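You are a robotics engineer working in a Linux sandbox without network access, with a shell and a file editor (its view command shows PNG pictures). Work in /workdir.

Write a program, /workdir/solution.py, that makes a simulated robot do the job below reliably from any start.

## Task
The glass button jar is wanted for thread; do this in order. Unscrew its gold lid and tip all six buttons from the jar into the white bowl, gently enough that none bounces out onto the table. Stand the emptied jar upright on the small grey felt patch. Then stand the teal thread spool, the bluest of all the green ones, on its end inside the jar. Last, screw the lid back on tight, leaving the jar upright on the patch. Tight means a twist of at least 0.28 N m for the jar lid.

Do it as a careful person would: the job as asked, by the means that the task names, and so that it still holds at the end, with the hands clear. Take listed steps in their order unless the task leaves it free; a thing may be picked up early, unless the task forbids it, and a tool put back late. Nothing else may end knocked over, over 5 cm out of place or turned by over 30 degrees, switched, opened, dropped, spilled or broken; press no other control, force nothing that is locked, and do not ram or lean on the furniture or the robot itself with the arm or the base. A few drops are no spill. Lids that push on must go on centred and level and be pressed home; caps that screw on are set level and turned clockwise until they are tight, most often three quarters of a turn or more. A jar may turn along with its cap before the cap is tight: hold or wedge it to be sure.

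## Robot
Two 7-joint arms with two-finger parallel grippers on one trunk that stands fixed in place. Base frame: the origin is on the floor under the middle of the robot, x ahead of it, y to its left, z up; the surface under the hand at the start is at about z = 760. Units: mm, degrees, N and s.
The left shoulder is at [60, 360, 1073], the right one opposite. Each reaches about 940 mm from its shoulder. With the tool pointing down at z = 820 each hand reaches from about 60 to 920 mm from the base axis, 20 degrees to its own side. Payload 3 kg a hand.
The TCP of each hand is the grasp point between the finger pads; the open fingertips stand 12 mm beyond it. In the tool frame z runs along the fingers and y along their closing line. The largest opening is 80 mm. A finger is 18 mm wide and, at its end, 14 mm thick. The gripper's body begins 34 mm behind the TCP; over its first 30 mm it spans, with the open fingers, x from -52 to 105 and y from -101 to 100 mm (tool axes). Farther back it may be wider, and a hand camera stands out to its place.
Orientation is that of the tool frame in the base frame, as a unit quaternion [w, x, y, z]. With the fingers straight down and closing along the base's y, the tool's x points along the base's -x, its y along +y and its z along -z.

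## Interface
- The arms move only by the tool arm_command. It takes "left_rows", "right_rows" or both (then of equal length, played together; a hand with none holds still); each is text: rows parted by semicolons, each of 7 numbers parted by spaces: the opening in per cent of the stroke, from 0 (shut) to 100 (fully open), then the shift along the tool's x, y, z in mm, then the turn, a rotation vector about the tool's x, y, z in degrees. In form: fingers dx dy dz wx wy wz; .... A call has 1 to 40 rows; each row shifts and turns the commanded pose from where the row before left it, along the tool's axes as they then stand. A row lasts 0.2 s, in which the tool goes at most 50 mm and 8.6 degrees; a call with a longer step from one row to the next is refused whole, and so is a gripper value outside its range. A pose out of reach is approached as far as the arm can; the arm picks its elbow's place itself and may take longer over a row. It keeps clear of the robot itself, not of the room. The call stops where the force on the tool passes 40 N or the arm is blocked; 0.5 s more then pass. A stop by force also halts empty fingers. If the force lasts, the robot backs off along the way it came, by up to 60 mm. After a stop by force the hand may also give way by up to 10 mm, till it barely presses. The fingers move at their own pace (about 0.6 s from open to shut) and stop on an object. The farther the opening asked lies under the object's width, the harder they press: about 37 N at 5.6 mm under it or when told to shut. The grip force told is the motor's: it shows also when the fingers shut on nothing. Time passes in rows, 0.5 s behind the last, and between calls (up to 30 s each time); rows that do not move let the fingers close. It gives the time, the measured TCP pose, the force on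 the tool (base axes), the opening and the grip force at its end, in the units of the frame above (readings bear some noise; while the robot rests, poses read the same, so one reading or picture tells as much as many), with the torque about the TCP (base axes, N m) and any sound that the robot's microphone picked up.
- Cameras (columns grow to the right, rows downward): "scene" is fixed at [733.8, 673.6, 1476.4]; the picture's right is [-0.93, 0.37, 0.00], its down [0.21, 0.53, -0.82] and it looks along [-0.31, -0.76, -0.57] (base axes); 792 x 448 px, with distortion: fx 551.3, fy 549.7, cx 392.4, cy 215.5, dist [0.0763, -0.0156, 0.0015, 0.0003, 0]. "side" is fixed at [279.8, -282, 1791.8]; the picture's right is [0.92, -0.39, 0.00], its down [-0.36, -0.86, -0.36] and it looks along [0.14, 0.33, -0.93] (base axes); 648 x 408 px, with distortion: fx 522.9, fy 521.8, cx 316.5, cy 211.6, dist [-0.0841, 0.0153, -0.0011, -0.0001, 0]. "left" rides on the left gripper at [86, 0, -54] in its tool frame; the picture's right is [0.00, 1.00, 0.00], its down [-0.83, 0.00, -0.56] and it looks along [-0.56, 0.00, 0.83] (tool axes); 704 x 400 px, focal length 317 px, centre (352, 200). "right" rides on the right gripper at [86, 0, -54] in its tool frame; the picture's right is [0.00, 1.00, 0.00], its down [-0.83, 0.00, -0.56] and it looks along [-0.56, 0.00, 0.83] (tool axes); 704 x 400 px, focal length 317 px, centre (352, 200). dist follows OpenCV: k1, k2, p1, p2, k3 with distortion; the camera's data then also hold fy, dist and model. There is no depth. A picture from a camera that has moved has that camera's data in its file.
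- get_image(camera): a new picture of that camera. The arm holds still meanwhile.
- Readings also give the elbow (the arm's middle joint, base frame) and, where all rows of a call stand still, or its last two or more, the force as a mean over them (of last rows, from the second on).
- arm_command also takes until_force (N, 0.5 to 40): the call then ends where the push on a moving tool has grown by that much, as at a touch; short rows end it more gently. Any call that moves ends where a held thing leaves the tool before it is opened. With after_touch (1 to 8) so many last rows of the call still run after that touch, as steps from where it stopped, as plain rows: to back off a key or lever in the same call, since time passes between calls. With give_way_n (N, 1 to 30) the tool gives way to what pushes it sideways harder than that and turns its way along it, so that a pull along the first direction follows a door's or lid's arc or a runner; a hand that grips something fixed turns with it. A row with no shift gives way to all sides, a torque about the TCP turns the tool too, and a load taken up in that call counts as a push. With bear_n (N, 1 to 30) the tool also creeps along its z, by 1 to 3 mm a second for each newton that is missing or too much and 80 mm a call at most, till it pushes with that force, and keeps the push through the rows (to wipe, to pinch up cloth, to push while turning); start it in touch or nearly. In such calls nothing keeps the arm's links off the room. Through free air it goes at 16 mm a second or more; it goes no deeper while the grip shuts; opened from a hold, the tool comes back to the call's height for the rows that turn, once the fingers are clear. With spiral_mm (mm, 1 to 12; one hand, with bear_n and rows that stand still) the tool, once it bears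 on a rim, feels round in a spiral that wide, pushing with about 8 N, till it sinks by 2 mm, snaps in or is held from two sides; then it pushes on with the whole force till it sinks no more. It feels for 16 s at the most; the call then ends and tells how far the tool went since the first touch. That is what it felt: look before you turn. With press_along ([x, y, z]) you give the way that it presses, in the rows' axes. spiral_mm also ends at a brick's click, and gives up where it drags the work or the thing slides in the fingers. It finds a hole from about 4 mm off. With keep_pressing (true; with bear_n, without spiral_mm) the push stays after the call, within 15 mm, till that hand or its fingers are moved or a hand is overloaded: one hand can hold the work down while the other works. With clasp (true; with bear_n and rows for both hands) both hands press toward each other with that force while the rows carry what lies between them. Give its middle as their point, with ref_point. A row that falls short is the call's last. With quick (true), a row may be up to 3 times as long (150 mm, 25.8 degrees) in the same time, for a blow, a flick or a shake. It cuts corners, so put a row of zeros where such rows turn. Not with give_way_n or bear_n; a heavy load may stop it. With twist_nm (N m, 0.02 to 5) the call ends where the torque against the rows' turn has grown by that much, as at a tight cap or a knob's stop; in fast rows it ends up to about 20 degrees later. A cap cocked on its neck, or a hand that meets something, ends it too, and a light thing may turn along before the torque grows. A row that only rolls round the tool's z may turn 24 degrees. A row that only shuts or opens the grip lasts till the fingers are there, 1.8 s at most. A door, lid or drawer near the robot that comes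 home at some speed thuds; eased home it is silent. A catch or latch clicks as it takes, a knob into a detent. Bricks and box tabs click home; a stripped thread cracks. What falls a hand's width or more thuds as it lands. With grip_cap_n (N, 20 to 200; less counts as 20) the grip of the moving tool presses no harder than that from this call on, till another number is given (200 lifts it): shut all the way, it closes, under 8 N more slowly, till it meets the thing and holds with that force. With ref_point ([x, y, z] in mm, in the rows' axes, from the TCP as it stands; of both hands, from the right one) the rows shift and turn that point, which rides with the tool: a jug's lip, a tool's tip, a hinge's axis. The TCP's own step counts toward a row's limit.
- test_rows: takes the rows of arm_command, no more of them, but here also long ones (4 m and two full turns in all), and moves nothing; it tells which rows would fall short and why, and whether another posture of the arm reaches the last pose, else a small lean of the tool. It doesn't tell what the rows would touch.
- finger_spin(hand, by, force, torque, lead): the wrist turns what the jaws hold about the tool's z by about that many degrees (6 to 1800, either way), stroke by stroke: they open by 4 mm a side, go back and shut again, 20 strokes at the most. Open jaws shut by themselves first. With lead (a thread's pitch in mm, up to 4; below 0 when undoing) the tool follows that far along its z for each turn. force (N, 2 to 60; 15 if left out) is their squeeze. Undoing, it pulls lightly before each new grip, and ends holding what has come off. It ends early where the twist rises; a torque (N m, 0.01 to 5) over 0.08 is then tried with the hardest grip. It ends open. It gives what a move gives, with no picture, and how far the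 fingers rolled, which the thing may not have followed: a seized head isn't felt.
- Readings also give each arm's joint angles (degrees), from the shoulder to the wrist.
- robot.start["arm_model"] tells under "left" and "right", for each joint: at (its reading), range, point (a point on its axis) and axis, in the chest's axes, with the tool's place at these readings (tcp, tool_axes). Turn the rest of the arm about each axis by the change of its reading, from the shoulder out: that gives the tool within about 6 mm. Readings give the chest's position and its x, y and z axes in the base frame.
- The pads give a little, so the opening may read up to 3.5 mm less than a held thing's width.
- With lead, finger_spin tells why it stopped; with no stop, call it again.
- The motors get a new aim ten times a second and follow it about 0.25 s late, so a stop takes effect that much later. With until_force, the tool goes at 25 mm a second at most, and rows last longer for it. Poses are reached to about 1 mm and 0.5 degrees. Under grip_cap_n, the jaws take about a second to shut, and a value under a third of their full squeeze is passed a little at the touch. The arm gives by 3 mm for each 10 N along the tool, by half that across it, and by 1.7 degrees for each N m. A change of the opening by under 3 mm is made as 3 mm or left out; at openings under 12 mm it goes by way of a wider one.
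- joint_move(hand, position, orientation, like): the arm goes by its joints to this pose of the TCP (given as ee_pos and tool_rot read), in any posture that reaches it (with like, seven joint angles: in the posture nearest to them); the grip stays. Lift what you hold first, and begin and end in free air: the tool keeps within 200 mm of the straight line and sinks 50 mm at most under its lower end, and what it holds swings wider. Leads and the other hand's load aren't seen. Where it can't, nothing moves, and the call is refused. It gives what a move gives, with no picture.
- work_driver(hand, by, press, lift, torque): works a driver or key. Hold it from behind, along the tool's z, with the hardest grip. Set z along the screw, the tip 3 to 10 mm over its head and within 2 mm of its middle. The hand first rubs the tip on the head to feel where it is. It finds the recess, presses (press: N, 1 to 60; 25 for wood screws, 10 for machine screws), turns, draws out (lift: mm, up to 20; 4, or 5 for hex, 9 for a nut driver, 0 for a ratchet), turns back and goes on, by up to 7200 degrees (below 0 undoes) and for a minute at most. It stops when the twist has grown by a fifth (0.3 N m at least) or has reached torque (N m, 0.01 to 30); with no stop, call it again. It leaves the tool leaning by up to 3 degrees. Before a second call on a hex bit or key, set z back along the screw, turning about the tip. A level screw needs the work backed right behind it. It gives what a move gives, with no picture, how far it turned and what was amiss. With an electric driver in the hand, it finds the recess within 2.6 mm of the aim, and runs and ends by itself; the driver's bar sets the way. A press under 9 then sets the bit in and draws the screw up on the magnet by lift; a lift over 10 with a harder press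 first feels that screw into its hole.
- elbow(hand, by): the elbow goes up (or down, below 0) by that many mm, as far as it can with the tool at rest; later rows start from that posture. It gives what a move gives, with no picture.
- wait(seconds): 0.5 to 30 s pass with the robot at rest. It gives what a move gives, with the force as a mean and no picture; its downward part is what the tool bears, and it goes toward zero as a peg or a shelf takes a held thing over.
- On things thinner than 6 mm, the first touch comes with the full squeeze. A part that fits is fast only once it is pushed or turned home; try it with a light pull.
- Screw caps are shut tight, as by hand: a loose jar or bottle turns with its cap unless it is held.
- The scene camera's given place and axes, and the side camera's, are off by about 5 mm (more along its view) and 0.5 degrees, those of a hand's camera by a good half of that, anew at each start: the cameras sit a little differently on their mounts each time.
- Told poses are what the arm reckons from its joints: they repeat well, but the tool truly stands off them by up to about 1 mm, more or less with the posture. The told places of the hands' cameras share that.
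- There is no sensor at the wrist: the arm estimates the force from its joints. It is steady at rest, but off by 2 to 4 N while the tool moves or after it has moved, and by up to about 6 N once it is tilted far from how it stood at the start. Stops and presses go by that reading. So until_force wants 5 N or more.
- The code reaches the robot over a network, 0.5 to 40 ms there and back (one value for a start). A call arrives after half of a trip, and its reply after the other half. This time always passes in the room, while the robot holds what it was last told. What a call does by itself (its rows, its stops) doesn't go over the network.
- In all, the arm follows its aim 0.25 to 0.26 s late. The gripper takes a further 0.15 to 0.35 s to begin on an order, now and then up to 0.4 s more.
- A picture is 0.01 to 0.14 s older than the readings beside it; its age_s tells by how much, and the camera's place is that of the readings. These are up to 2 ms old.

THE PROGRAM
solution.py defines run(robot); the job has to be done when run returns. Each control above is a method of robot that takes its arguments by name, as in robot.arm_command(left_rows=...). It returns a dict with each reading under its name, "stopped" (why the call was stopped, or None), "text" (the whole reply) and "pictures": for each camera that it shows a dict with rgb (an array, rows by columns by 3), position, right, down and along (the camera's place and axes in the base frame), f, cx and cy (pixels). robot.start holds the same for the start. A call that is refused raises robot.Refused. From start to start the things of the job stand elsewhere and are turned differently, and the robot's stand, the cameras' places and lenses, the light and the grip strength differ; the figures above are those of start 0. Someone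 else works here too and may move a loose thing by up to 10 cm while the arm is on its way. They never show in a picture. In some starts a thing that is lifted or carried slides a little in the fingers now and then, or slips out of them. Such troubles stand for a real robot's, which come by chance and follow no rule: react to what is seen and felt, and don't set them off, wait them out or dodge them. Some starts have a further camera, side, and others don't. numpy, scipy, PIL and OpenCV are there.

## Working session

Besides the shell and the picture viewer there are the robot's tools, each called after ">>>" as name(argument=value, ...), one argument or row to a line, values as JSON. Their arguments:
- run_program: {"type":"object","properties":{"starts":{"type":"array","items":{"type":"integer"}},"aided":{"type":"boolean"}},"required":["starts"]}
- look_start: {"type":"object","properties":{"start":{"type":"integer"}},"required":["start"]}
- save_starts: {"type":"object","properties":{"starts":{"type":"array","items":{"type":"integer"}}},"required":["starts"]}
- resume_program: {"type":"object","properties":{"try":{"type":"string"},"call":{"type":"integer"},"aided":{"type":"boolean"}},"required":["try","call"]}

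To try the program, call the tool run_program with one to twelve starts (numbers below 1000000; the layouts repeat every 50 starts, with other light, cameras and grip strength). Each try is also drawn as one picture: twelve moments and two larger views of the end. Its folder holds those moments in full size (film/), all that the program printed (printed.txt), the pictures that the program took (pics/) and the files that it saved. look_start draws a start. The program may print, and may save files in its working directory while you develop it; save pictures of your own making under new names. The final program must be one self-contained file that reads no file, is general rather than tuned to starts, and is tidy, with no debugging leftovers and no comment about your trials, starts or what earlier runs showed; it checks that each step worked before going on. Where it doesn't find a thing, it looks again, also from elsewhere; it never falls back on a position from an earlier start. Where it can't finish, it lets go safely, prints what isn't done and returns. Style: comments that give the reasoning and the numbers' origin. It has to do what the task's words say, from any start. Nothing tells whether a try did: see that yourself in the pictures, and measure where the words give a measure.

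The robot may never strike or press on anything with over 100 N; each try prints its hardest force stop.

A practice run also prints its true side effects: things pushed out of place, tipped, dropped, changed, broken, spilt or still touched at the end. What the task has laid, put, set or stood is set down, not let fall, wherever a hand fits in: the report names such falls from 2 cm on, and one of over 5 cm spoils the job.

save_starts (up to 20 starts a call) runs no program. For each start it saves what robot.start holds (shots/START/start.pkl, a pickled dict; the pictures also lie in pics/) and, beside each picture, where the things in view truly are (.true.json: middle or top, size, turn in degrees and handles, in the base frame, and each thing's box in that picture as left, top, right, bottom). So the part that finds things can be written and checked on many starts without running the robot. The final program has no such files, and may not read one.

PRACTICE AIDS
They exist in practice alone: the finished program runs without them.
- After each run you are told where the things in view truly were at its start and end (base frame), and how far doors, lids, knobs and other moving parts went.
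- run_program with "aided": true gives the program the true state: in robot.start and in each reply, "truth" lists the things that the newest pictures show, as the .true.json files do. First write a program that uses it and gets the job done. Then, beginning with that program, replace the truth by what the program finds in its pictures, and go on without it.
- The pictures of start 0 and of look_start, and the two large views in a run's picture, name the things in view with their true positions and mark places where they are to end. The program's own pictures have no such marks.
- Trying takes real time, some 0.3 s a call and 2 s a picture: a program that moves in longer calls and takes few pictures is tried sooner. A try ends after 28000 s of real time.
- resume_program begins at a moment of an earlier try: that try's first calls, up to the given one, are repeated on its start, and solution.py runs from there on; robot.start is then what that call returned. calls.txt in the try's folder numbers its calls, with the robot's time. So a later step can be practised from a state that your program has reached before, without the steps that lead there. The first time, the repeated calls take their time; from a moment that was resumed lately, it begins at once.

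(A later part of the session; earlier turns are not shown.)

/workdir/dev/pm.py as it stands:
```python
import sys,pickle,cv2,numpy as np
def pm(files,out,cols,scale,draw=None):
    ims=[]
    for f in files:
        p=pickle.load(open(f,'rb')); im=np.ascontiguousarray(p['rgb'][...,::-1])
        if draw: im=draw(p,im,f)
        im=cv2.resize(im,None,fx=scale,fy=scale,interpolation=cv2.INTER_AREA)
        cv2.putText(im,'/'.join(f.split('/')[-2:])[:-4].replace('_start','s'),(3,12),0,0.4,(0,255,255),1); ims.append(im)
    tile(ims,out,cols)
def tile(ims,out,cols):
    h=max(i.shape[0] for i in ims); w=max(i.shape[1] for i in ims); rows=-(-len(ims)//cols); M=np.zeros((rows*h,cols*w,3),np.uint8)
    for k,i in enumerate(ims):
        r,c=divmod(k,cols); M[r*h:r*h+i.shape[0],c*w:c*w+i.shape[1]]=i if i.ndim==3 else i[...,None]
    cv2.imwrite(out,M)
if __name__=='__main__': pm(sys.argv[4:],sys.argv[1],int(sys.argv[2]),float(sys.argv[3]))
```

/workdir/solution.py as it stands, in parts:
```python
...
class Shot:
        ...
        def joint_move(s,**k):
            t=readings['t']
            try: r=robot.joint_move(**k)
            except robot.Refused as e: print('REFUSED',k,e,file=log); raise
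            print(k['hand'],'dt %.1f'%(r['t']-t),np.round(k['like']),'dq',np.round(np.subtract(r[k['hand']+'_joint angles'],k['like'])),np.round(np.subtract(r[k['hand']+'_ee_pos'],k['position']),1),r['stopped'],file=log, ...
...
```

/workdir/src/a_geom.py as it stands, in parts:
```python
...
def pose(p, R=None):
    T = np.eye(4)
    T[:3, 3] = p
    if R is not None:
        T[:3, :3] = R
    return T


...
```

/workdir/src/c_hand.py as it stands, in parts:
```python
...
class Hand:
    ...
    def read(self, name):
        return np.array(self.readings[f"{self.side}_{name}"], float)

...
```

View /tmp/m.png

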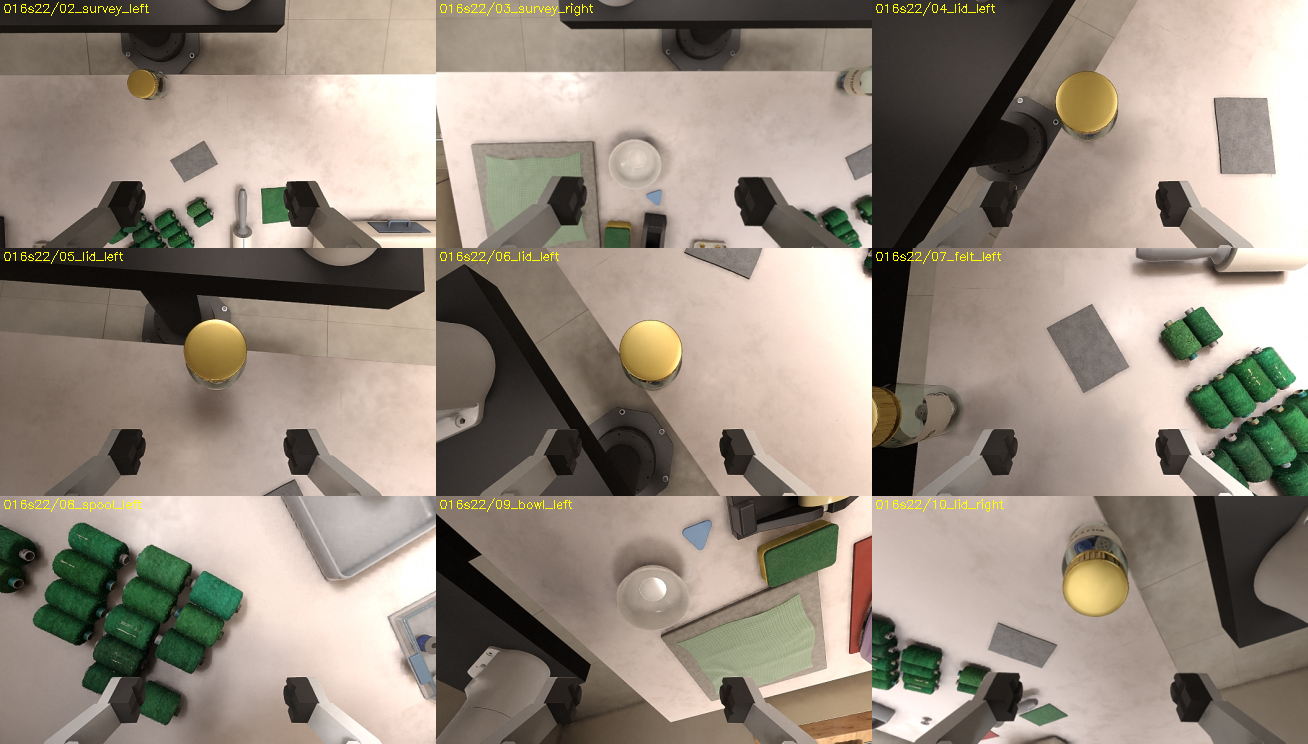

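>>> run_program(
  starts=[3,5,12,17,29,31,39],
  aided=true,
)

```text
start 3: the program ran to its end; ended at 32 s after 29 calls; force stops 0; side effects: none; picture: runs/017_start3/film.png
truly, at the start (base frame, mm): button jar middle [282.0, -119.0, 809.0], turned 161.0 degrees; damping bowl middle [445.0, -102.0, 786.0], turned 37.0 degrees; button middle [269.0, -115.0, 766.0], turned 161.0 degrees; button middle [285.0, -133.0, 766.0], turned -159.0 degrees; button middle [292.0, -110.0, 766.0], turned -119.0 degrees; button middle [272.0, -128.0, 769.0], turned -79.0 degrees; button middle [295.0, -123.0, 769.0], turned -39.0 degrees; button middle [279.0, -105.0, 769.0], turned 1.0 degrees; felt patch middle [356.0, 311.0, 761.0], turned -160.0 degrees; thread spool middle [758.0, 139.0, 778.0], turned 31.0 degrees; snap press lever middle [762.0, -210.0, 1070.0], turned to -0.0 degrees (shut 0.0, open 32.0); forest green thread spool middle [601.0, 194.0, 775.0], turned 33.0 degrees; forest green thread spool middle [628.0, 208.0, 775.0], turned 33.0 degrees; taped forest green thread spool middle [654.0, 226.0, 776.0], turned 33.0 degrees; moss green thread spool middle [568.0, 278.0, 775.0], turned 34.0 degrees; taped bottle green thread spool middle [636.0, 136.0, 777.0], turned 34.0 degrees
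truly, at the end (base frame, mm): button jar middle [282.0, -119.0, 809.0], turned 161.0 degrees; damping bowl middle [445.0, -102.0, 786.0], turned 37.0 degrees; button middle [269.0, -115.0, 766.0], turned 161.0 degrees; button middle [285.0, -133.0, 766.0], turned -159.0 degrees; button middle [292.0, -110.0, 766.0], turned -119.0 degrees; button middle [272.0, -128.0, 769.0], turned -79.0 degrees; button middle [295.0, -123.0, 769.0], turned -39.0 degrees; button middle [279.0, -105.0, 769.0], turned 1.0 degrees; felt patch middle [356.0, 311.0, 761.0], turned -160.0 degrees; thread spool middle [758.0, 139.0, 778.0], turned 31.0 degrees; jar lid middle [282.0, -119.0, 854.0], turned 161.0 degrees; leaf green thread spool middle [640.0, 69.0, 777.0], turned 33.0 degrees; tailors chalk middle [552.0, -269.0, 763.0], turned -70.0 degrees; snap fastener middle [698.0, -101.0, 766.0], turned -90.0 degrees; snap fastener middle [691.0, -143.0, 766.0], turned -90.0 degrees; taped bottle green thread spool middle [609.0, 116.0, 777.0], turned 34.0 degrees
truly, parts that move: snap press lever turns from 0 (shut) to 32 (open) degrees: -0 at the start, -0 to -0 on the way, -0 at the end; press ram slides from 0 (shut) to 39 (open) mm: -0 at the start, -0 to -0 on the way, -0 at the end; handwheel turns from 0 (shut) to 360 (open) degrees: -0 at the start, -0 to -0 on the way, -0 at the end; stitch length dial turns from -60 (shut) to 60 (open) degrees: -20 at the start, -20 to -20 on the way, -20 at the end; bobbin winder shaft turns from 0 (shut) to 360 (open) degrees: 0 at the start, 0 to 0 on the way, 0 at the end; bobbin winder lever slides from 0 (shut) to 20 (open) mm: 0 at the start, 0 to 0 on the way, 0 at the end

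start 5: the program ran to its end; ended at 33 s after 27 calls; force stops 0; side effects: none; picture: runs/017_start5/film.png
truly, at the start (base frame, mm): button jar middle [519.0, -11.0, 809.0], turned 168.0 degrees; damping bowl middle [385.0, -235.0, 786.0], turned 14.0 degrees; button middle [505.0, -8.0, 766.0], turned 168.0 degrees; button middle [523.0, -24.0, 766.0], turned -152.0 degrees; button middle [528.0, -1.0, 766.0], turned -112.0 degrees; button middle [510.0, -21.0, 769.0], turned -72.0 degrees; button middle [533.0, -14.0, 769.0], turned -32.0 degrees; button middle [515.0, 2.0, 769.0], turned 8.0 degrees; felt patch middle [338.0, 270.0, 761.0], turned 176.0 degrees; thread spool middle [758.0, 89.0, 778.0], turned 31.0 degrees; snap press lever middle [762.0, -260.0, 1070.0], turned to -0.0 degrees (shut 0.0, open 32.0); press ram middle [822.0, -260.0, 922.0], slid to -0.0 (shut 0.0, open 39.0); jar lid middle [519.0, -11.0, 854.0], turned 168.0 degrees; sticky tape roll middle [692.0, -333.0, 805.0], turned -8.0 degrees; snap fastener middle [691.0, -193.0, 766.0], turned -90.0 degrees; snap fastener middle [698.0, -151.0, 766.0], turned -90.0 degrees
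truly, at the end (base frame, mm): button jar middle [519.0, -11.0, 809.0], turned 168.0 degrees; damping bowl middle [385.0, -235.0, 786.0], turned 14.0 degrees; button middle [515.0, 2.0, 769.0], turned 8.0 degrees; felt patch middle [338.0, 270.0, 761.0], turned 176.0 degrees; thread spool middle [758.0, 89.0, 778.0], turned 31.0 degrees; jar lid middle [519.0, -11.0, 854.0], turned 168.0 degrees; tailors chalk middle [552.0, -319.0, 763.0], turned -70.0 degrees; snap fastener middle [691.0, -193.0, 766.0], turned -90.0 degrees; snap fastener middle [698.0, -151.0, 766.0], turned -90.0 degrees; tape dispenser middle [670.0, -330.0, 787.0], turned -8.0 degrees; snap tray middle [710.0, -175.0, 767.0], turned -94.0 degrees; sticky tape roll middle [692.0, -333.0, 805.0], turned -8.0 degrees; snap fastener middle [720.0, -199.0, 766.0], turned -90.0 degrees; snap fastener middle [721.0, -169.0, 766.0], turned -90.0 degrees; leaf green thread spool middle [640.0, 19.0, 777.0], turned 33.0 degrees; taped bottle green thread spool middle [609.0, 66.0, 777.0], turned 34.0 degrees
truly, parts that move: snap press lever turns from 0 (shut) to 32 (open) degrees: -0 at the start, -0 to -0 on the way, -0 at the end; press ram slides from 0 (shut) to 39 (open) mm: -0 at the start, -0 to -0 on the way, -0 at the end; stitch length dial turns from -60 (shut) to 60 (open) degrees: -20 at the start, -20 to -20 on the way, -20 at the end; handwheel turns from 0 (shut) to 360 (open) degrees: -0 at the start, -0 to -0 on the way, -0 at the end; stitch pattern dial turns from -60 (shut) to 60 (open) degrees: -60 at the start, -60 to -60 on the way, -60 at the end

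start 12: the program ran to its end; ended at 34 s after 28 calls; force stops 0; side effects: none; picture: runs/017_start12/film.png
truly, at the start (base frame, mm): button jar middle [512.0, 75.0, 809.0], turned 0.0 degrees; damping bowl middle [312.0, -317.0, 786.0], turned 104.0 degrees; button middle [526.0, 75.0, 766.0], turned 0.0 degrees; button middle [505.0, 87.0, 766.0], turned 40.0 degrees; button middle [505.0, 63.0, 766.0], turned 80.0 degrees; button middle [519.0, 87.0, 769.0], turned 120.0 degrees; button middle [498.0, 75.0, 769.0], turned 160.0 degrees; button middle [519.0, 63.0, 769.0], turned -160.0 degrees; felt patch middle [419.0, 407.0, 761.0], turned -139.0 degrees; thread spool middle [758.0, 89.0, 778.0], turned 31.0 degrees; snap press lever middle [762.0, -260.0, 1070.0], turned to -0.0 degrees (shut 0.0, open 32.0); press ram middle [822.0, -260.0, 922.0], slid to -0.0 (shut 0.0, open 39.0); jar lid middle [512.0, 75.0, 854.0], turned 0.0 degrees; sticky tape roll middle [692.0, -333.0, 805.0], turned -8.0 degrees; snap fastener middle [691.0, -193.0, 766.0], turned -90.0 degrees; snap fastener middle [698.0, -151.0, 766.0], turned -90.0 degrees
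truly, at the end (base frame, mm): button jar middle [512.0, 75.0, 809.0], turned 0.0 degrees; damping bowl middle [312.0, -317.0, 786.0], turned 104.0 degrees; button middle [526.0, 75.0, 766.0], turned 0.0 degrees; button middle [505.0, 87.0, 766.0], turned 40.0 degrees; button middle [519.0, 87.0, 769.0], turned 120.0 degrees; button middle [498.0, 75.0, 769.0], turned 160.0 degrees; button middle [519.0, 63.0, 769.0], turned -160.0 degrees; felt patch middle [419.0, 407.0, 761.0], turned -139.0 degrees; thread spool middle [758.0, 89.0, 778.0], turned 31.0 degrees; tailors chalk middle [552.0, -319.0, 763.0], turned -70.0 degrees; tape dispenser middle [670.0, -330.0, 787.0], turned -8.0 degrees; sticky tape roll middle [692.0, -333.0, 805.0], turned -8.0 degrees; sponge middle [665.0, -420.0, 776.0]; snap fastener middle [691.0, -193.0, 766.0], turned -90.0 degrees; stitch length dial middle [644.0, 601.0, 978.0], turned to -20.0 degrees (shut -60.0, open 60.0); pressing mat middle [550.0, -620.0, 766.0], turned -89.0 degrees
truly, parts that move: snap press lever turns from 0 (shut) to 32 (open) degrees: -0 at the start, -0 to -0 on the way, -0 at the end; press ram slides from 0 (shut) to 39 (open) mm: -0 at the start, -0 to -0 on the way, -0 at the end; stitch length dial turns from -60 (shut) to 60 (open) degrees: -20 at the start, -20 to -20 on the way, -20 at the end; handwheel turns from 0 (shut) to 360 (open) degrees: -0 at the start, -0 to -0 on the way, -0 at the end; bobbin winder shaft turns from 0 (shut) to 360 (open) degrees: 0 at the start, 0 to 0 on the way, 0 at the end; lint roller drum turns from 0 (shut) to 360 (open) degrees: 0 at the start, 0 to 0 on the way, 0 at the end; bobbin winder lever slides from 0 (shut) to 20 (open) mm: 0 at the start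, 0 to 0 on the way, 0 at the end; stitch pattern dial turns from -60 (shut) to 60 (open) degrees: -60 at the start, -60 to -60 on the way, -60 at the end

start 17: the program ran to its end; ended at 36 s after 27 calls; force stops 0; side effects: none; picture: runs/017_start17/film.png
truly, at the start (base frame, mm): button jar middle [576.0, -90.0, 809.0], turned -10.0 degrees; damping bowl middle [335.0, -138.0, 786.0], turned -107.0 degrees; button middle [590.0, -92.0, 766.0], turned -10.0 degrees; button middle [571.0, -77.0, 766.0], turned 30.0 degrees; button middle [567.0, -101.0, 766.0], turned 70.0 degrees; button middle [585.0, -79.0, 769.0], turned 110.0 degrees; button middle [562.0, -88.0, 769.0], turned 150.0 degrees; button middle [581.0, -103.0, 769.0], turned -170.0 degrees; felt patch middle [365.0, 198.0, 761.0], turned -88.0 degrees; thread spool middle [758.0, 139.0, 778.0], turned 31.0 degrees; snap press lever middle [762.0, -210.0, 1070.0], turned to -0.0 degrees (shut 0.0, open 32.0); press ram middle [822.0, -210.0, 922.0], slid to -0.0 (shut 0.0, open 39.0); moss green thread spool middle [568.0, 278.0, 775.0], turned 34.0 degrees; forest green thread spool middle [596.0, 295.0, 775.0], turned 33.0 degrees; forest green thread spool middle [628.0, 208.0, 775.0], turned 33.0 degrees; forest green thread spool middle [601.0, 194.0, 775.0], turned 33.0 degrees
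truly, at the end (base frame, mm): button jar middle [576.0, -90.0, 809.0], turned -10.0 degrees; damping bowl middle [335.0, -138.0, 786.0], turned -107.0 degrees; button middle [567.0, -101.0, 766.0], turned 70.0 degrees; felt patch middle [365.0, 198.0, 761.0], turned -88.0 degrees; thread spool middle [758.0, 139.0, 778.0], turned 31.0 degrees; jar lid middle [576.0, -90.0, 854.0], turned -10.0 degrees; tailors chalk middle [552.0, -269.0, 763.0], turned -70.0 degrees; snap fastener middle [691.0, -143.0, 766.0], turned -90.0 degrees; tape dispenser middle [670.0, -280.0, 787.0], turned -8.0 degrees; snap fastener middle [698.0, -101.0, 766.0], turned -90.0 degrees; sticky tape roll middle [692.0, -283.0, 805.0], turned -8.0 degrees; snap tray middle [710.0, -125.0, 767.0], turned -94.0 degrees; leaf green thread spool middle [640.0, 69.0, 777.0], turned 33.0 degrees; snap fastener middle [720.0, -149.0, 766.0], turned -90.0 degrees; snap fastener middle [721.0, -119.0, 766.0], turned -90.0 degrees; taped bottle green thread spool middle [609.0, 116.0, 777.0], turned 34.0 degrees
truly, parts that move: snap press lever turns from 0 (shut) to 32 (open) degrees: -0 at the start, -0 to -0 on the way, -0 at the end; press ram slides from 0 (shut) to 39 (open) mm: -0 at the start, -0 to -0 on the way, -0 at the end; handwheel turns from 0 (shut) to 360 (open) degrees: -0 at the start, -0 to -0 on the way, -0 at the end; stitch length dial turns from -60 (shut) to 60 (open) degrees: -20 at the start, -20 to -20 on the way, -20 at the end

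start 29: the program ran to its end; ended at 34 s after 28 calls; force stops 0; side effects: none; picture: runs/017_start29/film.png
truly, at the start (base frame, mm): button jar middle [555.0, -187.0, 809.0], turned 169.0 degrees; damping bowl middle [484.0, 15.0, 786.0], turned 119.0 degrees; button middle [541.0, -184.0, 766.0], turned 169.0 degrees; button middle [559.0, -200.0, 766.0], turned -151.0 degrees; button middle [564.0, -177.0, 766.0], turned -111.0 degrees; button middle [546.0, -198.0, 769.0], turned -71.0 degrees; button middle [569.0, -190.0, 769.0], turned -31.0 degrees; button middle [550.0, -174.0, 769.0], turned 9.0 degrees; felt patch middle [447.0, 200.0, 761.0], turned 47.0 degrees; thread spool middle [758.0, 89.0, 778.0], turned 31.0 degrees; snap press lever middle [762.0, -260.0, 1070.0], turned to -0.0 degrees (shut 0.0, open 32.0); jar lid middle [555.0, -187.0, 854.0], turned 169.0 degrees; press ram middle [822.0, -260.0, 922.0], slid to -0.0 (shut 0.0, open 39.0); sticky tape roll middle [692.0, -333.0, 805.0], turned -8.0 degrees; tape dispenser middle [670.0, -330.0, 787.0], turned -8.0 degrees; moss green thread spool middle [568.0, 228.0, 775.0], turned 34.0 degrees
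truly, at the end (base frame, mm): button jar middle [555.0, -187.0, 809.0], turned 169.0 degrees; damping bowl middle [484.0, 15.0, 786.0], turned 119.0 degrees; button middle [541.0, -184.0, 766.0], turned 169.0 degrees; button middle [559.0, -200.0, 766.0], turned -151.0 degrees; button middle [564.0, -177.0, 766.0], turned -111.0 degrees; button middle [546.0, -198.0, 769.0], turned -71.0 degrees; button middle [569.0, -190.0, 769.0], turned -31.0 degrees; button middle [550.0, -174.0, 769.0], turned 9.0 degrees; felt patch middle [447.0, 200.0, 761.0], turned 47.0 degrees; thread spool middle [758.0, 89.0, 778.0], turned 31.0 degrees; taped bottle green thread spool middle [609.0, 66.0, 777.0], turned 34.0 degrees; leaf green thread spool middle [640.0, 19.0, 777.0], turned 33.0 degrees; jar lid middle [555.0, -187.0, 854.0], turned 169.0 degrees; taped bottle green thread spool middle [636.0, 86.0, 777.0], turned 34.0 degrees; forest green thread spool middle [601.0, 144.0, 775.0], turned 33.0 degrees; taped jade green thread spool middle [664.0, 106.0, 777.0], turned 34.0 degrees
truly, parts that move: snap press lever turns from 0 (shut) to 32 (open) degrees: -0 at the start, -0 to -0 on the way, -0 at the end; press ram slides from 0 (shut) to 39 (open) mm: -0 at the start, -0 to -0 on the way, -0 at the end; handwheel turns from 0 (shut) to 360 (open) degrees: -0 at the start, -0 to -0 on the way, -0 at the end; lint roller drum turns from 0 (shut) to 360 (open) degrees: 0 at the start, 0 to 0 on the way, 0 at the end; stitch pattern dial turns from -60 (shut) to 60 (open) degrees: -60 at the start, -60 to -60 on the way, -60 at the end

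start 31: the program ran to its end; ended at 36 s after 29 calls; force stops 0; side effects: none; picture: runs/017_start31/film.png
truly, at the start (base frame, mm): button jar middle [304.0, 53.0, 809.0], turned 111.0 degrees; damping bowl middle [361.0, -239.0, 786.0], turned -34.0 degrees; button middle [290.0, 55.0, 769.0], turned -129.0 degrees; button middle [313.0, 64.0, 769.0], turned -49.0 degrees; felt patch middle [424.0, 489.0, 761.0], turned -153.0 degrees; thread spool middle [758.0, 189.0, 778.0], turned 31.0 degrees; snap press lever middle [762.0, -160.0, 1070.0], turned to -0.0 degrees (shut 0.0, open 32.0); press ram middle [822.0, -160.0, 922.0], slid to -0.0 (shut 0.0, open 39.0); sticky tape roll middle [692.0, -233.0, 805.0], turned -8.0 degrees; tape dispenser middle [670.0, -230.0, 787.0], turned -8.0 degrees; moss green thread spool middle [568.0, 328.0, 775.0], turned 34.0 degrees; tailors chalk middle [552.0, -219.0, 763.0], turned -70.0 degrees; jar lid middle [304.0, 53.0, 854.0], turned 111.0 degrees; snap fastener middle [691.0, -93.0, 766.0], turned -90.0 degrees; forest green thread spool middle [596.0, 345.0, 775.0], turned 33.0 degrees; snap fastener middle [720.0, -99.0, 766.0], turned -90.0 degrees
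truly, at the end (base frame, mm): button jar middle [304.0, 53.0, 809.0], turned 111.0 degrees; damping bowl middle [361.0, -239.0, 786.0], turned -34.0 degrees; button middle [295.0, 42.0, 766.0], turned 151.0 degrees; button middle [318.0, 51.0, 766.0], turned -169.0 degrees; button middle [290.0, 55.0, 769.0], turned -129.0 degrees; button middle [309.0, 40.0, 769.0], turned -89.0 degrees; button middle [313.0, 64.0, 769.0], turned -49.0 degrees; felt patch middle [424.0, 489.0, 761.0], turned -153.0 degrees; thread spool middle [758.0, 189.0, 778.0], turned 31.0 degrees; tailors chalk middle [552.0, -219.0, 763.0], turned -70.0 degrees; tape dispenser middle [670.0, -230.0, 787.0], turned -8.0 degrees; sticky tape roll middle [692.0, -233.0, 805.0], turned -8.0 degrees; jar lid middle [304.0, 53.0, 854.0], turned 111.0 degrees; sponge middle [665.0, -320.0, 776.0]; snap fastener middle [691.0, -93.0, 766.0], turned -90.0 degrees; snap fastener middle [698.0, -51.0, 766.0], turned -90.0 degrees
truly, parts that move: snap press lever turns from 0 (shut) to 32 (open) degrees: -0 at the start, -0 to -0 on the way, -0 at the end; press ram slides from 0 (shut) to 39 (open) mm: -0 at the start, -0 to -0 on the way, -0 at the end; lint roller drum turns from 0 (shut) to 360 (open) degrees: 0 at the start, 0 to 0 on the way, 0 at the end; stitch length dial turns from -60 (shut) to 60 (open) degrees: -20 at the start, -20 to -20 on the way, -20 at the end; stitch pattern dial turns from -60 (shut) to 60 (open) degrees: -60 at the start, -60 to -60 on the way, -60 at the end; handwheel turns from 0 (shut) to 360 (open) degrees: -0 at the start, -0 to -0 on the way, -0 at the end; power switch slides from 0 (shut) to 22 (open) mm: 0 at the start, 0 to 0 on the way, 0 at the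 end

start 39: the program ran to its end; ended at 36 s after 29 calls; force stops 0; side effects: none; picture: runs/017_start39/film.png
truly, at the start (base frame, mm): button jar middle [366.0, -73.0, 809.0], turned 158.0 degrees; damping bowl middle [419.0, -205.0, 786.0], turned 81.0 degrees; button middle [353.0, -68.0, 766.0], turned 158.0 degrees; button middle [355.0, -82.0, 769.0], turned -82.0 degrees; button middle [379.0, -78.0, 769.0], turned -42.0 degrees; button middle [364.0, -59.0, 769.0], turned -2.0 degrees; felt patch middle [465.0, 509.0, 761.0], turned -47.0 degrees; thread spool middle [808.0, 189.0, 778.0], turned 31.0 degrees; snap press lever middle [812.0, -160.0, 1070.0], turned to -0.0 degrees (shut 0.0, open 32.0); press ram middle [872.0, -160.0, 922.0], slid to -0.0 (shut 0.0, open 39.0); sticky tape roll middle [742.0, -233.0, 805.0], turned -8.0 degrees; tape dispenser middle [720.0, -230.0, 787.0], turned -8.0 degrees; tailors chalk middle [602.0, -219.0, 763.0], turned -70.0 degrees; snap fastener middle [741.0, -93.0, 766.0], turned -90.0 degrees; jar lid middle [366.0, -73.0, 854.0], turned 158.0 degrees; snap fastener middle [770.0, -99.0, 766.0], turned -90.0 degrees
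truly, at the end (base frame, mm): button jar middle [366.0, -73.0, 809.0], turned 158.0 degrees; damping bowl middle [419.0, -205.0, 786.0], turned 81.0 degrees; button middle [353.0, -68.0, 766.0], turned 158.0 degrees; button middle [368.0, -87.0, 766.0], turned -162.0 degrees; button middle [377.0, -64.0, 766.0], turned -122.0 degrees; button middle [355.0, -82.0, 769.0], turned -82.0 degrees; button middle [379.0, -78.0, 769.0], turned -42.0 degrees; button middle [364.0, -59.0, 769.0], turned -2.0 degrees; felt patch middle [465.0, 509.0, 761.0], turned -47.0 degrees; thread spool middle [808.0, 189.0, 778.0], turned 31.0 degrees; jar lid middle [366.0, -73.0, 854.0], turned 158.0 degrees; tailors chalk middle [602.0, -219.0, 763.0], turned -70.0 degrees; tape dispenser middle [720.0, -230.0, 787.0], turned -8.0 degrees; sticky tape roll middle [742.0, -233.0, 805.0], turned -8.0 degrees; sponge middle [715.0, -320.0, 776.0]; snap tray middle [760.0, -75.0, 767.0], turned -94.0 degrees
truly, parts that move: snap press lever turns from 0 (shut) to 32 (open) degrees: -0 at the start, -0 to -0 on the way, -0 at the end; press ram slides from 0 (shut) to 39 (open) mm: -0 at the start, -0 to -0 on the way, -0 at the end; lint roller drum turns from 0 (shut) to 360 (open) degrees: 0 at the start, 0 to 0 on the way, 0 at the end
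```

```bash
cd /workdir
grep -c . runs/017*/log.txt | tr '\n' ' '; grep -h REFUSED runs/017*/log.txt | cut -c1-400; python dev/pm.py /tmp/m.png 4 0.5 runs/017*/0[23]*.pkl
```

```text
runs/017_start12/log.txt:16 runs/017_start17/log.txt:15 runs/017_start29/log.txt:16 runs/017_start3/log.txt:17 runs/017_start31/log.txt:17 runs/017_start39/log.txt:17 runs/017_start5/log.txt:15 
```

View /tmp/m.png

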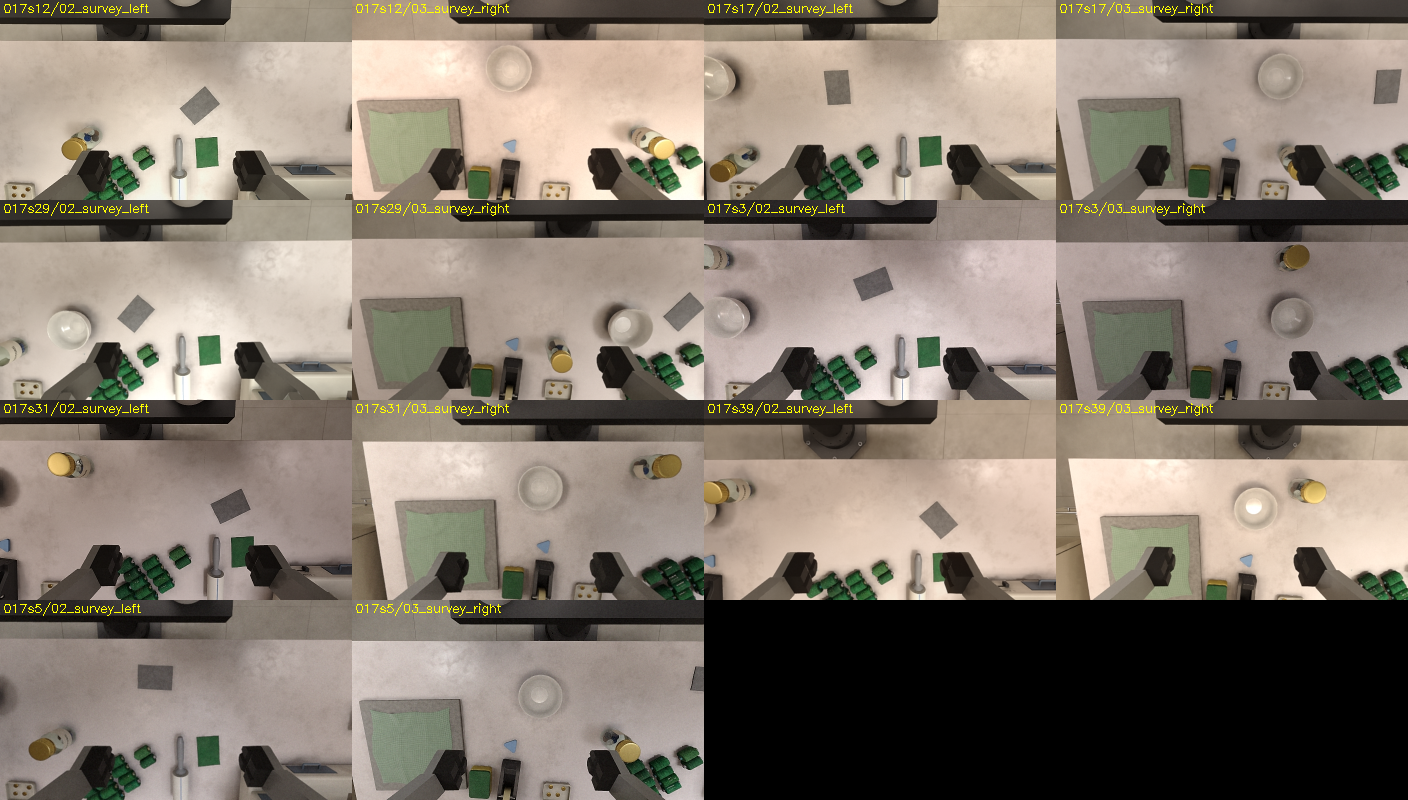

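```bash
cd /workdir; cat > src/d_shot.py <<'E'
# ---------------------------------------------------------------- pictures

def told_pose(picture):
    return pose(picture["position"], np.transpose([picture[k] for k in ("right", "down", "along")]))


def blur(image, sigma):
    return cv2.GaussianBlur(image, (0, 0), sigma)


def sample(image, uv):
    """Image values at pixel places; pixel (0, 0) has its middle at (0.5, 0.5)."""
    flat = (uv.reshape(-1, uv.shape[-2], 2) - 0.5).astype(np.float32)
    values = cv2.remap(image, flat, None, cv2.INTER_LINEAR, borderMode=cv2.BORDER_REPLICATE)
    return values.reshape(uv.shape[:-1] + image.shape[2:])


def table_tint(picture):
    """Channel gains that make the table grey; it fills the brighter half of a view from above."""
    rgb = blur(picture["rgb"].astype(np.float32), 2).reshape(-1, 3)
    level = rgb.mean(1)
    colour = np.median(rgb[(level > np.median(level[rgb.max(1) < 245])) & (rgb.max(1) < 245)], 0)
    return (colour.mean() / colour).astype(np.float32)


class Shot:
    """One picture with its camera's place, white-balanced, and with hidden parts marked."""

    def __init__(self, picture, correction, gains):
        self.told = told_pose(picture)
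        self.frame = self.told @ correction
        self.focal = np.array([picture["f"], picture.get("fy", picture["f"])], float)
        self.centre = np.array([picture["cx"], picture["cy"]], float)
        rgb = np.ascontiguousarray(picture["rgb"])
        if picture.get("dist") is not None:
            K = np.vstack([np.column_stack([np.diag(self.focal), self.centre]), Z])
            rgb = cv2.undistort(rgb, K, np.array(picture["dist"], float))
        # Balancing must not tint what is burnt out, so all channels are cut at the same level.
        self.rgb = np.minimum(rgb * gains, 255 * gains.min()).astype(np.float32)
        self.shown = np.zeros(rgb.shape[:2], np.float32)
        self.shown[2:-2, 2:-2] = 1

    @property
    def place(self):
        return self.frame[:3, 3]

    def project(self, points):
        local = (points - self.place) @ self.frame[:3, :3]
        return self.centre + self.focal * local[..., :2] / np.maximum(local[..., 2:], 1)

    def hit(self, uv, z):
        """Where the lines of sight through these pixels meet the level z."""
        flat = (np.asarray(uv) - self.centre) / self.focal
        sight = np.concatenate([flat, np.ones_like(flat[..., :1])], -1) @ self.frame[:3, :3].T
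        return self.place + sight * (z - self.place[2]) / np.minimum(sight[..., 2:], -1e-3)

    def cover(self, points):
        """Mask of the pixels inside the outline of a convex solid."""
        mask = np.zeros(self.shown.shape, np.uint8)
        if ((points - self.place) @ self.frame[:3, 2]).min() > 5:
            cv2.fillConvexPoly(mask, cv2.convexHull(self.project(points).astype(np.int32)), 1)
        return mask > 0

    def hide_gripper(self, T, opening, margin):
        """Mark what a gripper at T hides: pads, slanting shanks and body, grown by margin mm."""
        m, inner = margin, opening / 2
        solids = [[(x, side * y, z) for x in (-9 - m, 9 + m) for y, z in section]
                  for side in (-1, 1) for section in (
                      [(y, z) for y in (inner - m, inner + 14 + m) for z in (12 + m, -8 - m)],
                      [(inner + 4 - m, -8), (inner + 16 + m, -4), (inner + 14 - m, -36), (inner + 38 + m, -36)])]
        solids.append([(x, y, z) for x in (-20, 20) for y in (-100, 100) for z in (-34, -110)])
        for solid in solids:
            self.shown[self.cover(np.array(solid) @ T[:3, :3].T + T[:3, 3])] = 0

    def plan(self, image, z, centre, reach, scale):
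        """The image as seen straight from above at level z: values, where they are valid, places."""
        steps = np.arange(-reach, reach + scale, scale)
        points = np.dstack([*np.meshgrid(centre[0] + steps, centre[1] + steps, indexing="ij"),
                            np.full((len(steps),) * 2, z)])
        uv = self.project(points)
        return sample(image, uv), sample(self.shown, uv) > 0.99, points

    def tones(self, sigma):
        """Log brightness, and how yellow and how green each pixel is, free of the exposure."""
        r, g, b = np.log(blur(self.rgb, sigma) + 8).transpose(2, 0, 1)
        return (r + g + b) / 3, (r + g) / 2 - b, g - r


E
cat > dev/vt.py <<'E'
import sys,glob,pickle,re,os
sys.path.insert(0,'/workdir/dev')
exec(''.join(open(f).read() for f in sorted(glob.glob('/workdir/src/[a-e]_*.py'))))
from pm import tile
np.set_printoptions(precision=2,suppress=True,linewidth=170)
_g={}
def load(f,corr=np.eye(4)):
    p=pickle.load(open(f,'rb')); d=os.path.dirname(f); side=f[:-4].split('_')[-1]
    if 'gains' in p: g=p['gains']; corr=p['corr']
    else:
        if (d,side) not in _g: _g[d,side]=table_tint(pickle.load(open(glob.glob(f'{d}/*survey_{side}.pkl')[0],'rb')))
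        g=_g[d,side]
    s=Shot(p,corr,g); s.hide_gripper(p['tcp'],p.get('opening',80),p.get('margin',4)); s.p=p; s.f=f
    s.name='/'.join(f.split('/')[-2:])[:-4].replace('_start','s')
    s.T={}
    for t in p['truth'] or []:
        if t['name']=='thread spool' and t['size'][0]!=35 or t['name']=='felt patch' and t['size'][:2]!=[73,103]: continue
        s.T[t['name']]=dict(t,c=np.array(t['centre'],float))
    return s
def files(pat,runs='01[67]*'): return sorted(glob.glob(f'/workdir/runs/{runs}/{pat}.pkl'))
def bgr(s): return np.ascontiguousarray(s.rgb[...,::-1].clip(0,255).astype(np.uint8))
def lab(im,t): cv2.putText(im,t,(3,12),0,0.4,(0,255,255),1); return im
E
python - <<'E'
exec(open('/workdir/dev/vt.py').read())
for f in files('*spool_left'):
    s=load(f); l,y,g=s.tones(3); rgb=blur(s.rgb,5)
    out=[]
    for t in s.p['truth']:
        if 'spool' in t['name'] and 'green' in t['name'] or t['name']=='thread spool' and t['size'][0]==35:
            uv=s.project(np.array(t['centre'])+[0,0,12]); 
            if sample(s.shown,uv[None,None])[0,0]<1: continue
            c=sample(rgb,uv[None,None])[0,0]; out.append(((c[2]-c[0])/(c[1]-c[0]),t['name'][:12],c.round()))
    out.sort(key=lambda x:-x[0]); print(s.name,[(round(float(a),2),b,list(map(int,c))) for a,b,c in out[:3]],'min',round(float(out[-1][0]),2))
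for f in files('*lid*')[::3]:
    s=load(f); l,y,g=s.tones(2); uv=s.project(s.T['jar lid']['c']+[0,0,7.5])[None,None]
    print(s.name,sample(s.rgb,uv)[0,0].round(),'y %.2f g %.2f'%(sample(y,uv)[0,0],sample(g,uv)[0,0]),'tint',table_tint(s.p)/_g[os.path.dirname(f),f[:-4].split('_')[-1]])
E
```

```text
016s22/08_spool_left [(0.74, 'thread spool', [42, 124, 102]), (0.46, 'taped jade g', [55, 103, 77]), (0.45, 'jade green t', [31, 77, 52])] min 0.24
017s12/08_spool_left [(0.69, 'thread spool', [48, 132, 107]), (0.39, 'jade green t', [38, 95, 60]), (0.38, 'taped jade g', [45, 111, 70])] min 0.29
017s17/08_spool_left [(0.67, 'thread spool', [26, 89, 68]), (0.43, 'jade green t', [24, 62, 41]), (0.39, 'taped jade g', [29, 77, 48])] min 0.31
017s29/08_spool_left [(0.72, 'thread spool', [58, 160, 131]), (0.41, 'jade green t', [48, 112, 74]), (0.4, 'taped jade g', [53, 130, 84])] min 0.31
017s3/08_spool_left [(0.68, 'thread spool', [37, 119, 93]), (0.44, 'jade green t', [33, 81, 54]), (0.4, 'taped jade g', [39, 102, 65])] min 0.32
017s31/08_spool_left [(0.69, 'thread spool', [27, 92, 73]), (0.45, 'jade green t', [25, 60, 41]), (0.42, 'taped bottle', [25, 50, 36])] min 0.33
017s39/08_spool_left [(0.68, 'thread spool', [50, 132, 106]), (0.4, 'taped jade g', [68, 125, 91]), (0.37, 'jade green t', [37, 90, 56])] min 0.25
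017s5/08_spool_left [(0.73, 'thread spool', [27, 88, 71]), (0.46, 'jade green t', [22, 60, 39]), (0.43, 'taped jade g', [27, 74, 47])] min 0.35
016s22/04_lid_left [137. 124.  64.] y 0.64 g -0.10 tint [1.   1.01 0.99]
016s22/10_lid_right [231. 220. 148.] y 0.40 g -0.04 tint [1. 1. 1.]
017s12/06_lid_left [165. 147.  79.] y 0.62 g -0.11 tint [1. 1. 1.]
017s17/05_lid_left [133. 115.  54.] y 0.75 g -0.13 tint [1. 1. 1.]
017s29/04_lid_left [99. 78. 35.] y 0.79 g -0.20 tint [1. 1. 1.]
017s29/10_lid_right [72. 57. 24.] y 0.79 g -0.20 tint [1.01 1.   0.99]
017s3/06_lid_left [97. 80. 38.] y 0.71 g -0.17 tint [0.99 1.   1.01]
017s31/05_lid_left [96. 80. 37.] y 0.74 g -0.18 tint [1. 1. 1.]
017s39/04_lid_left [120. 103.  47.] y 0.77 g -0.14 tint [0.99 1.   1.01]
017s39/10_lid_right [133. 118.  58.] y 0.71 g -0.11 tint [1. 1. 1.]
017s5/06_lid_left [132. 118.  61.] y 0.64 g -0.11 tint [1. 1. 1.]
```

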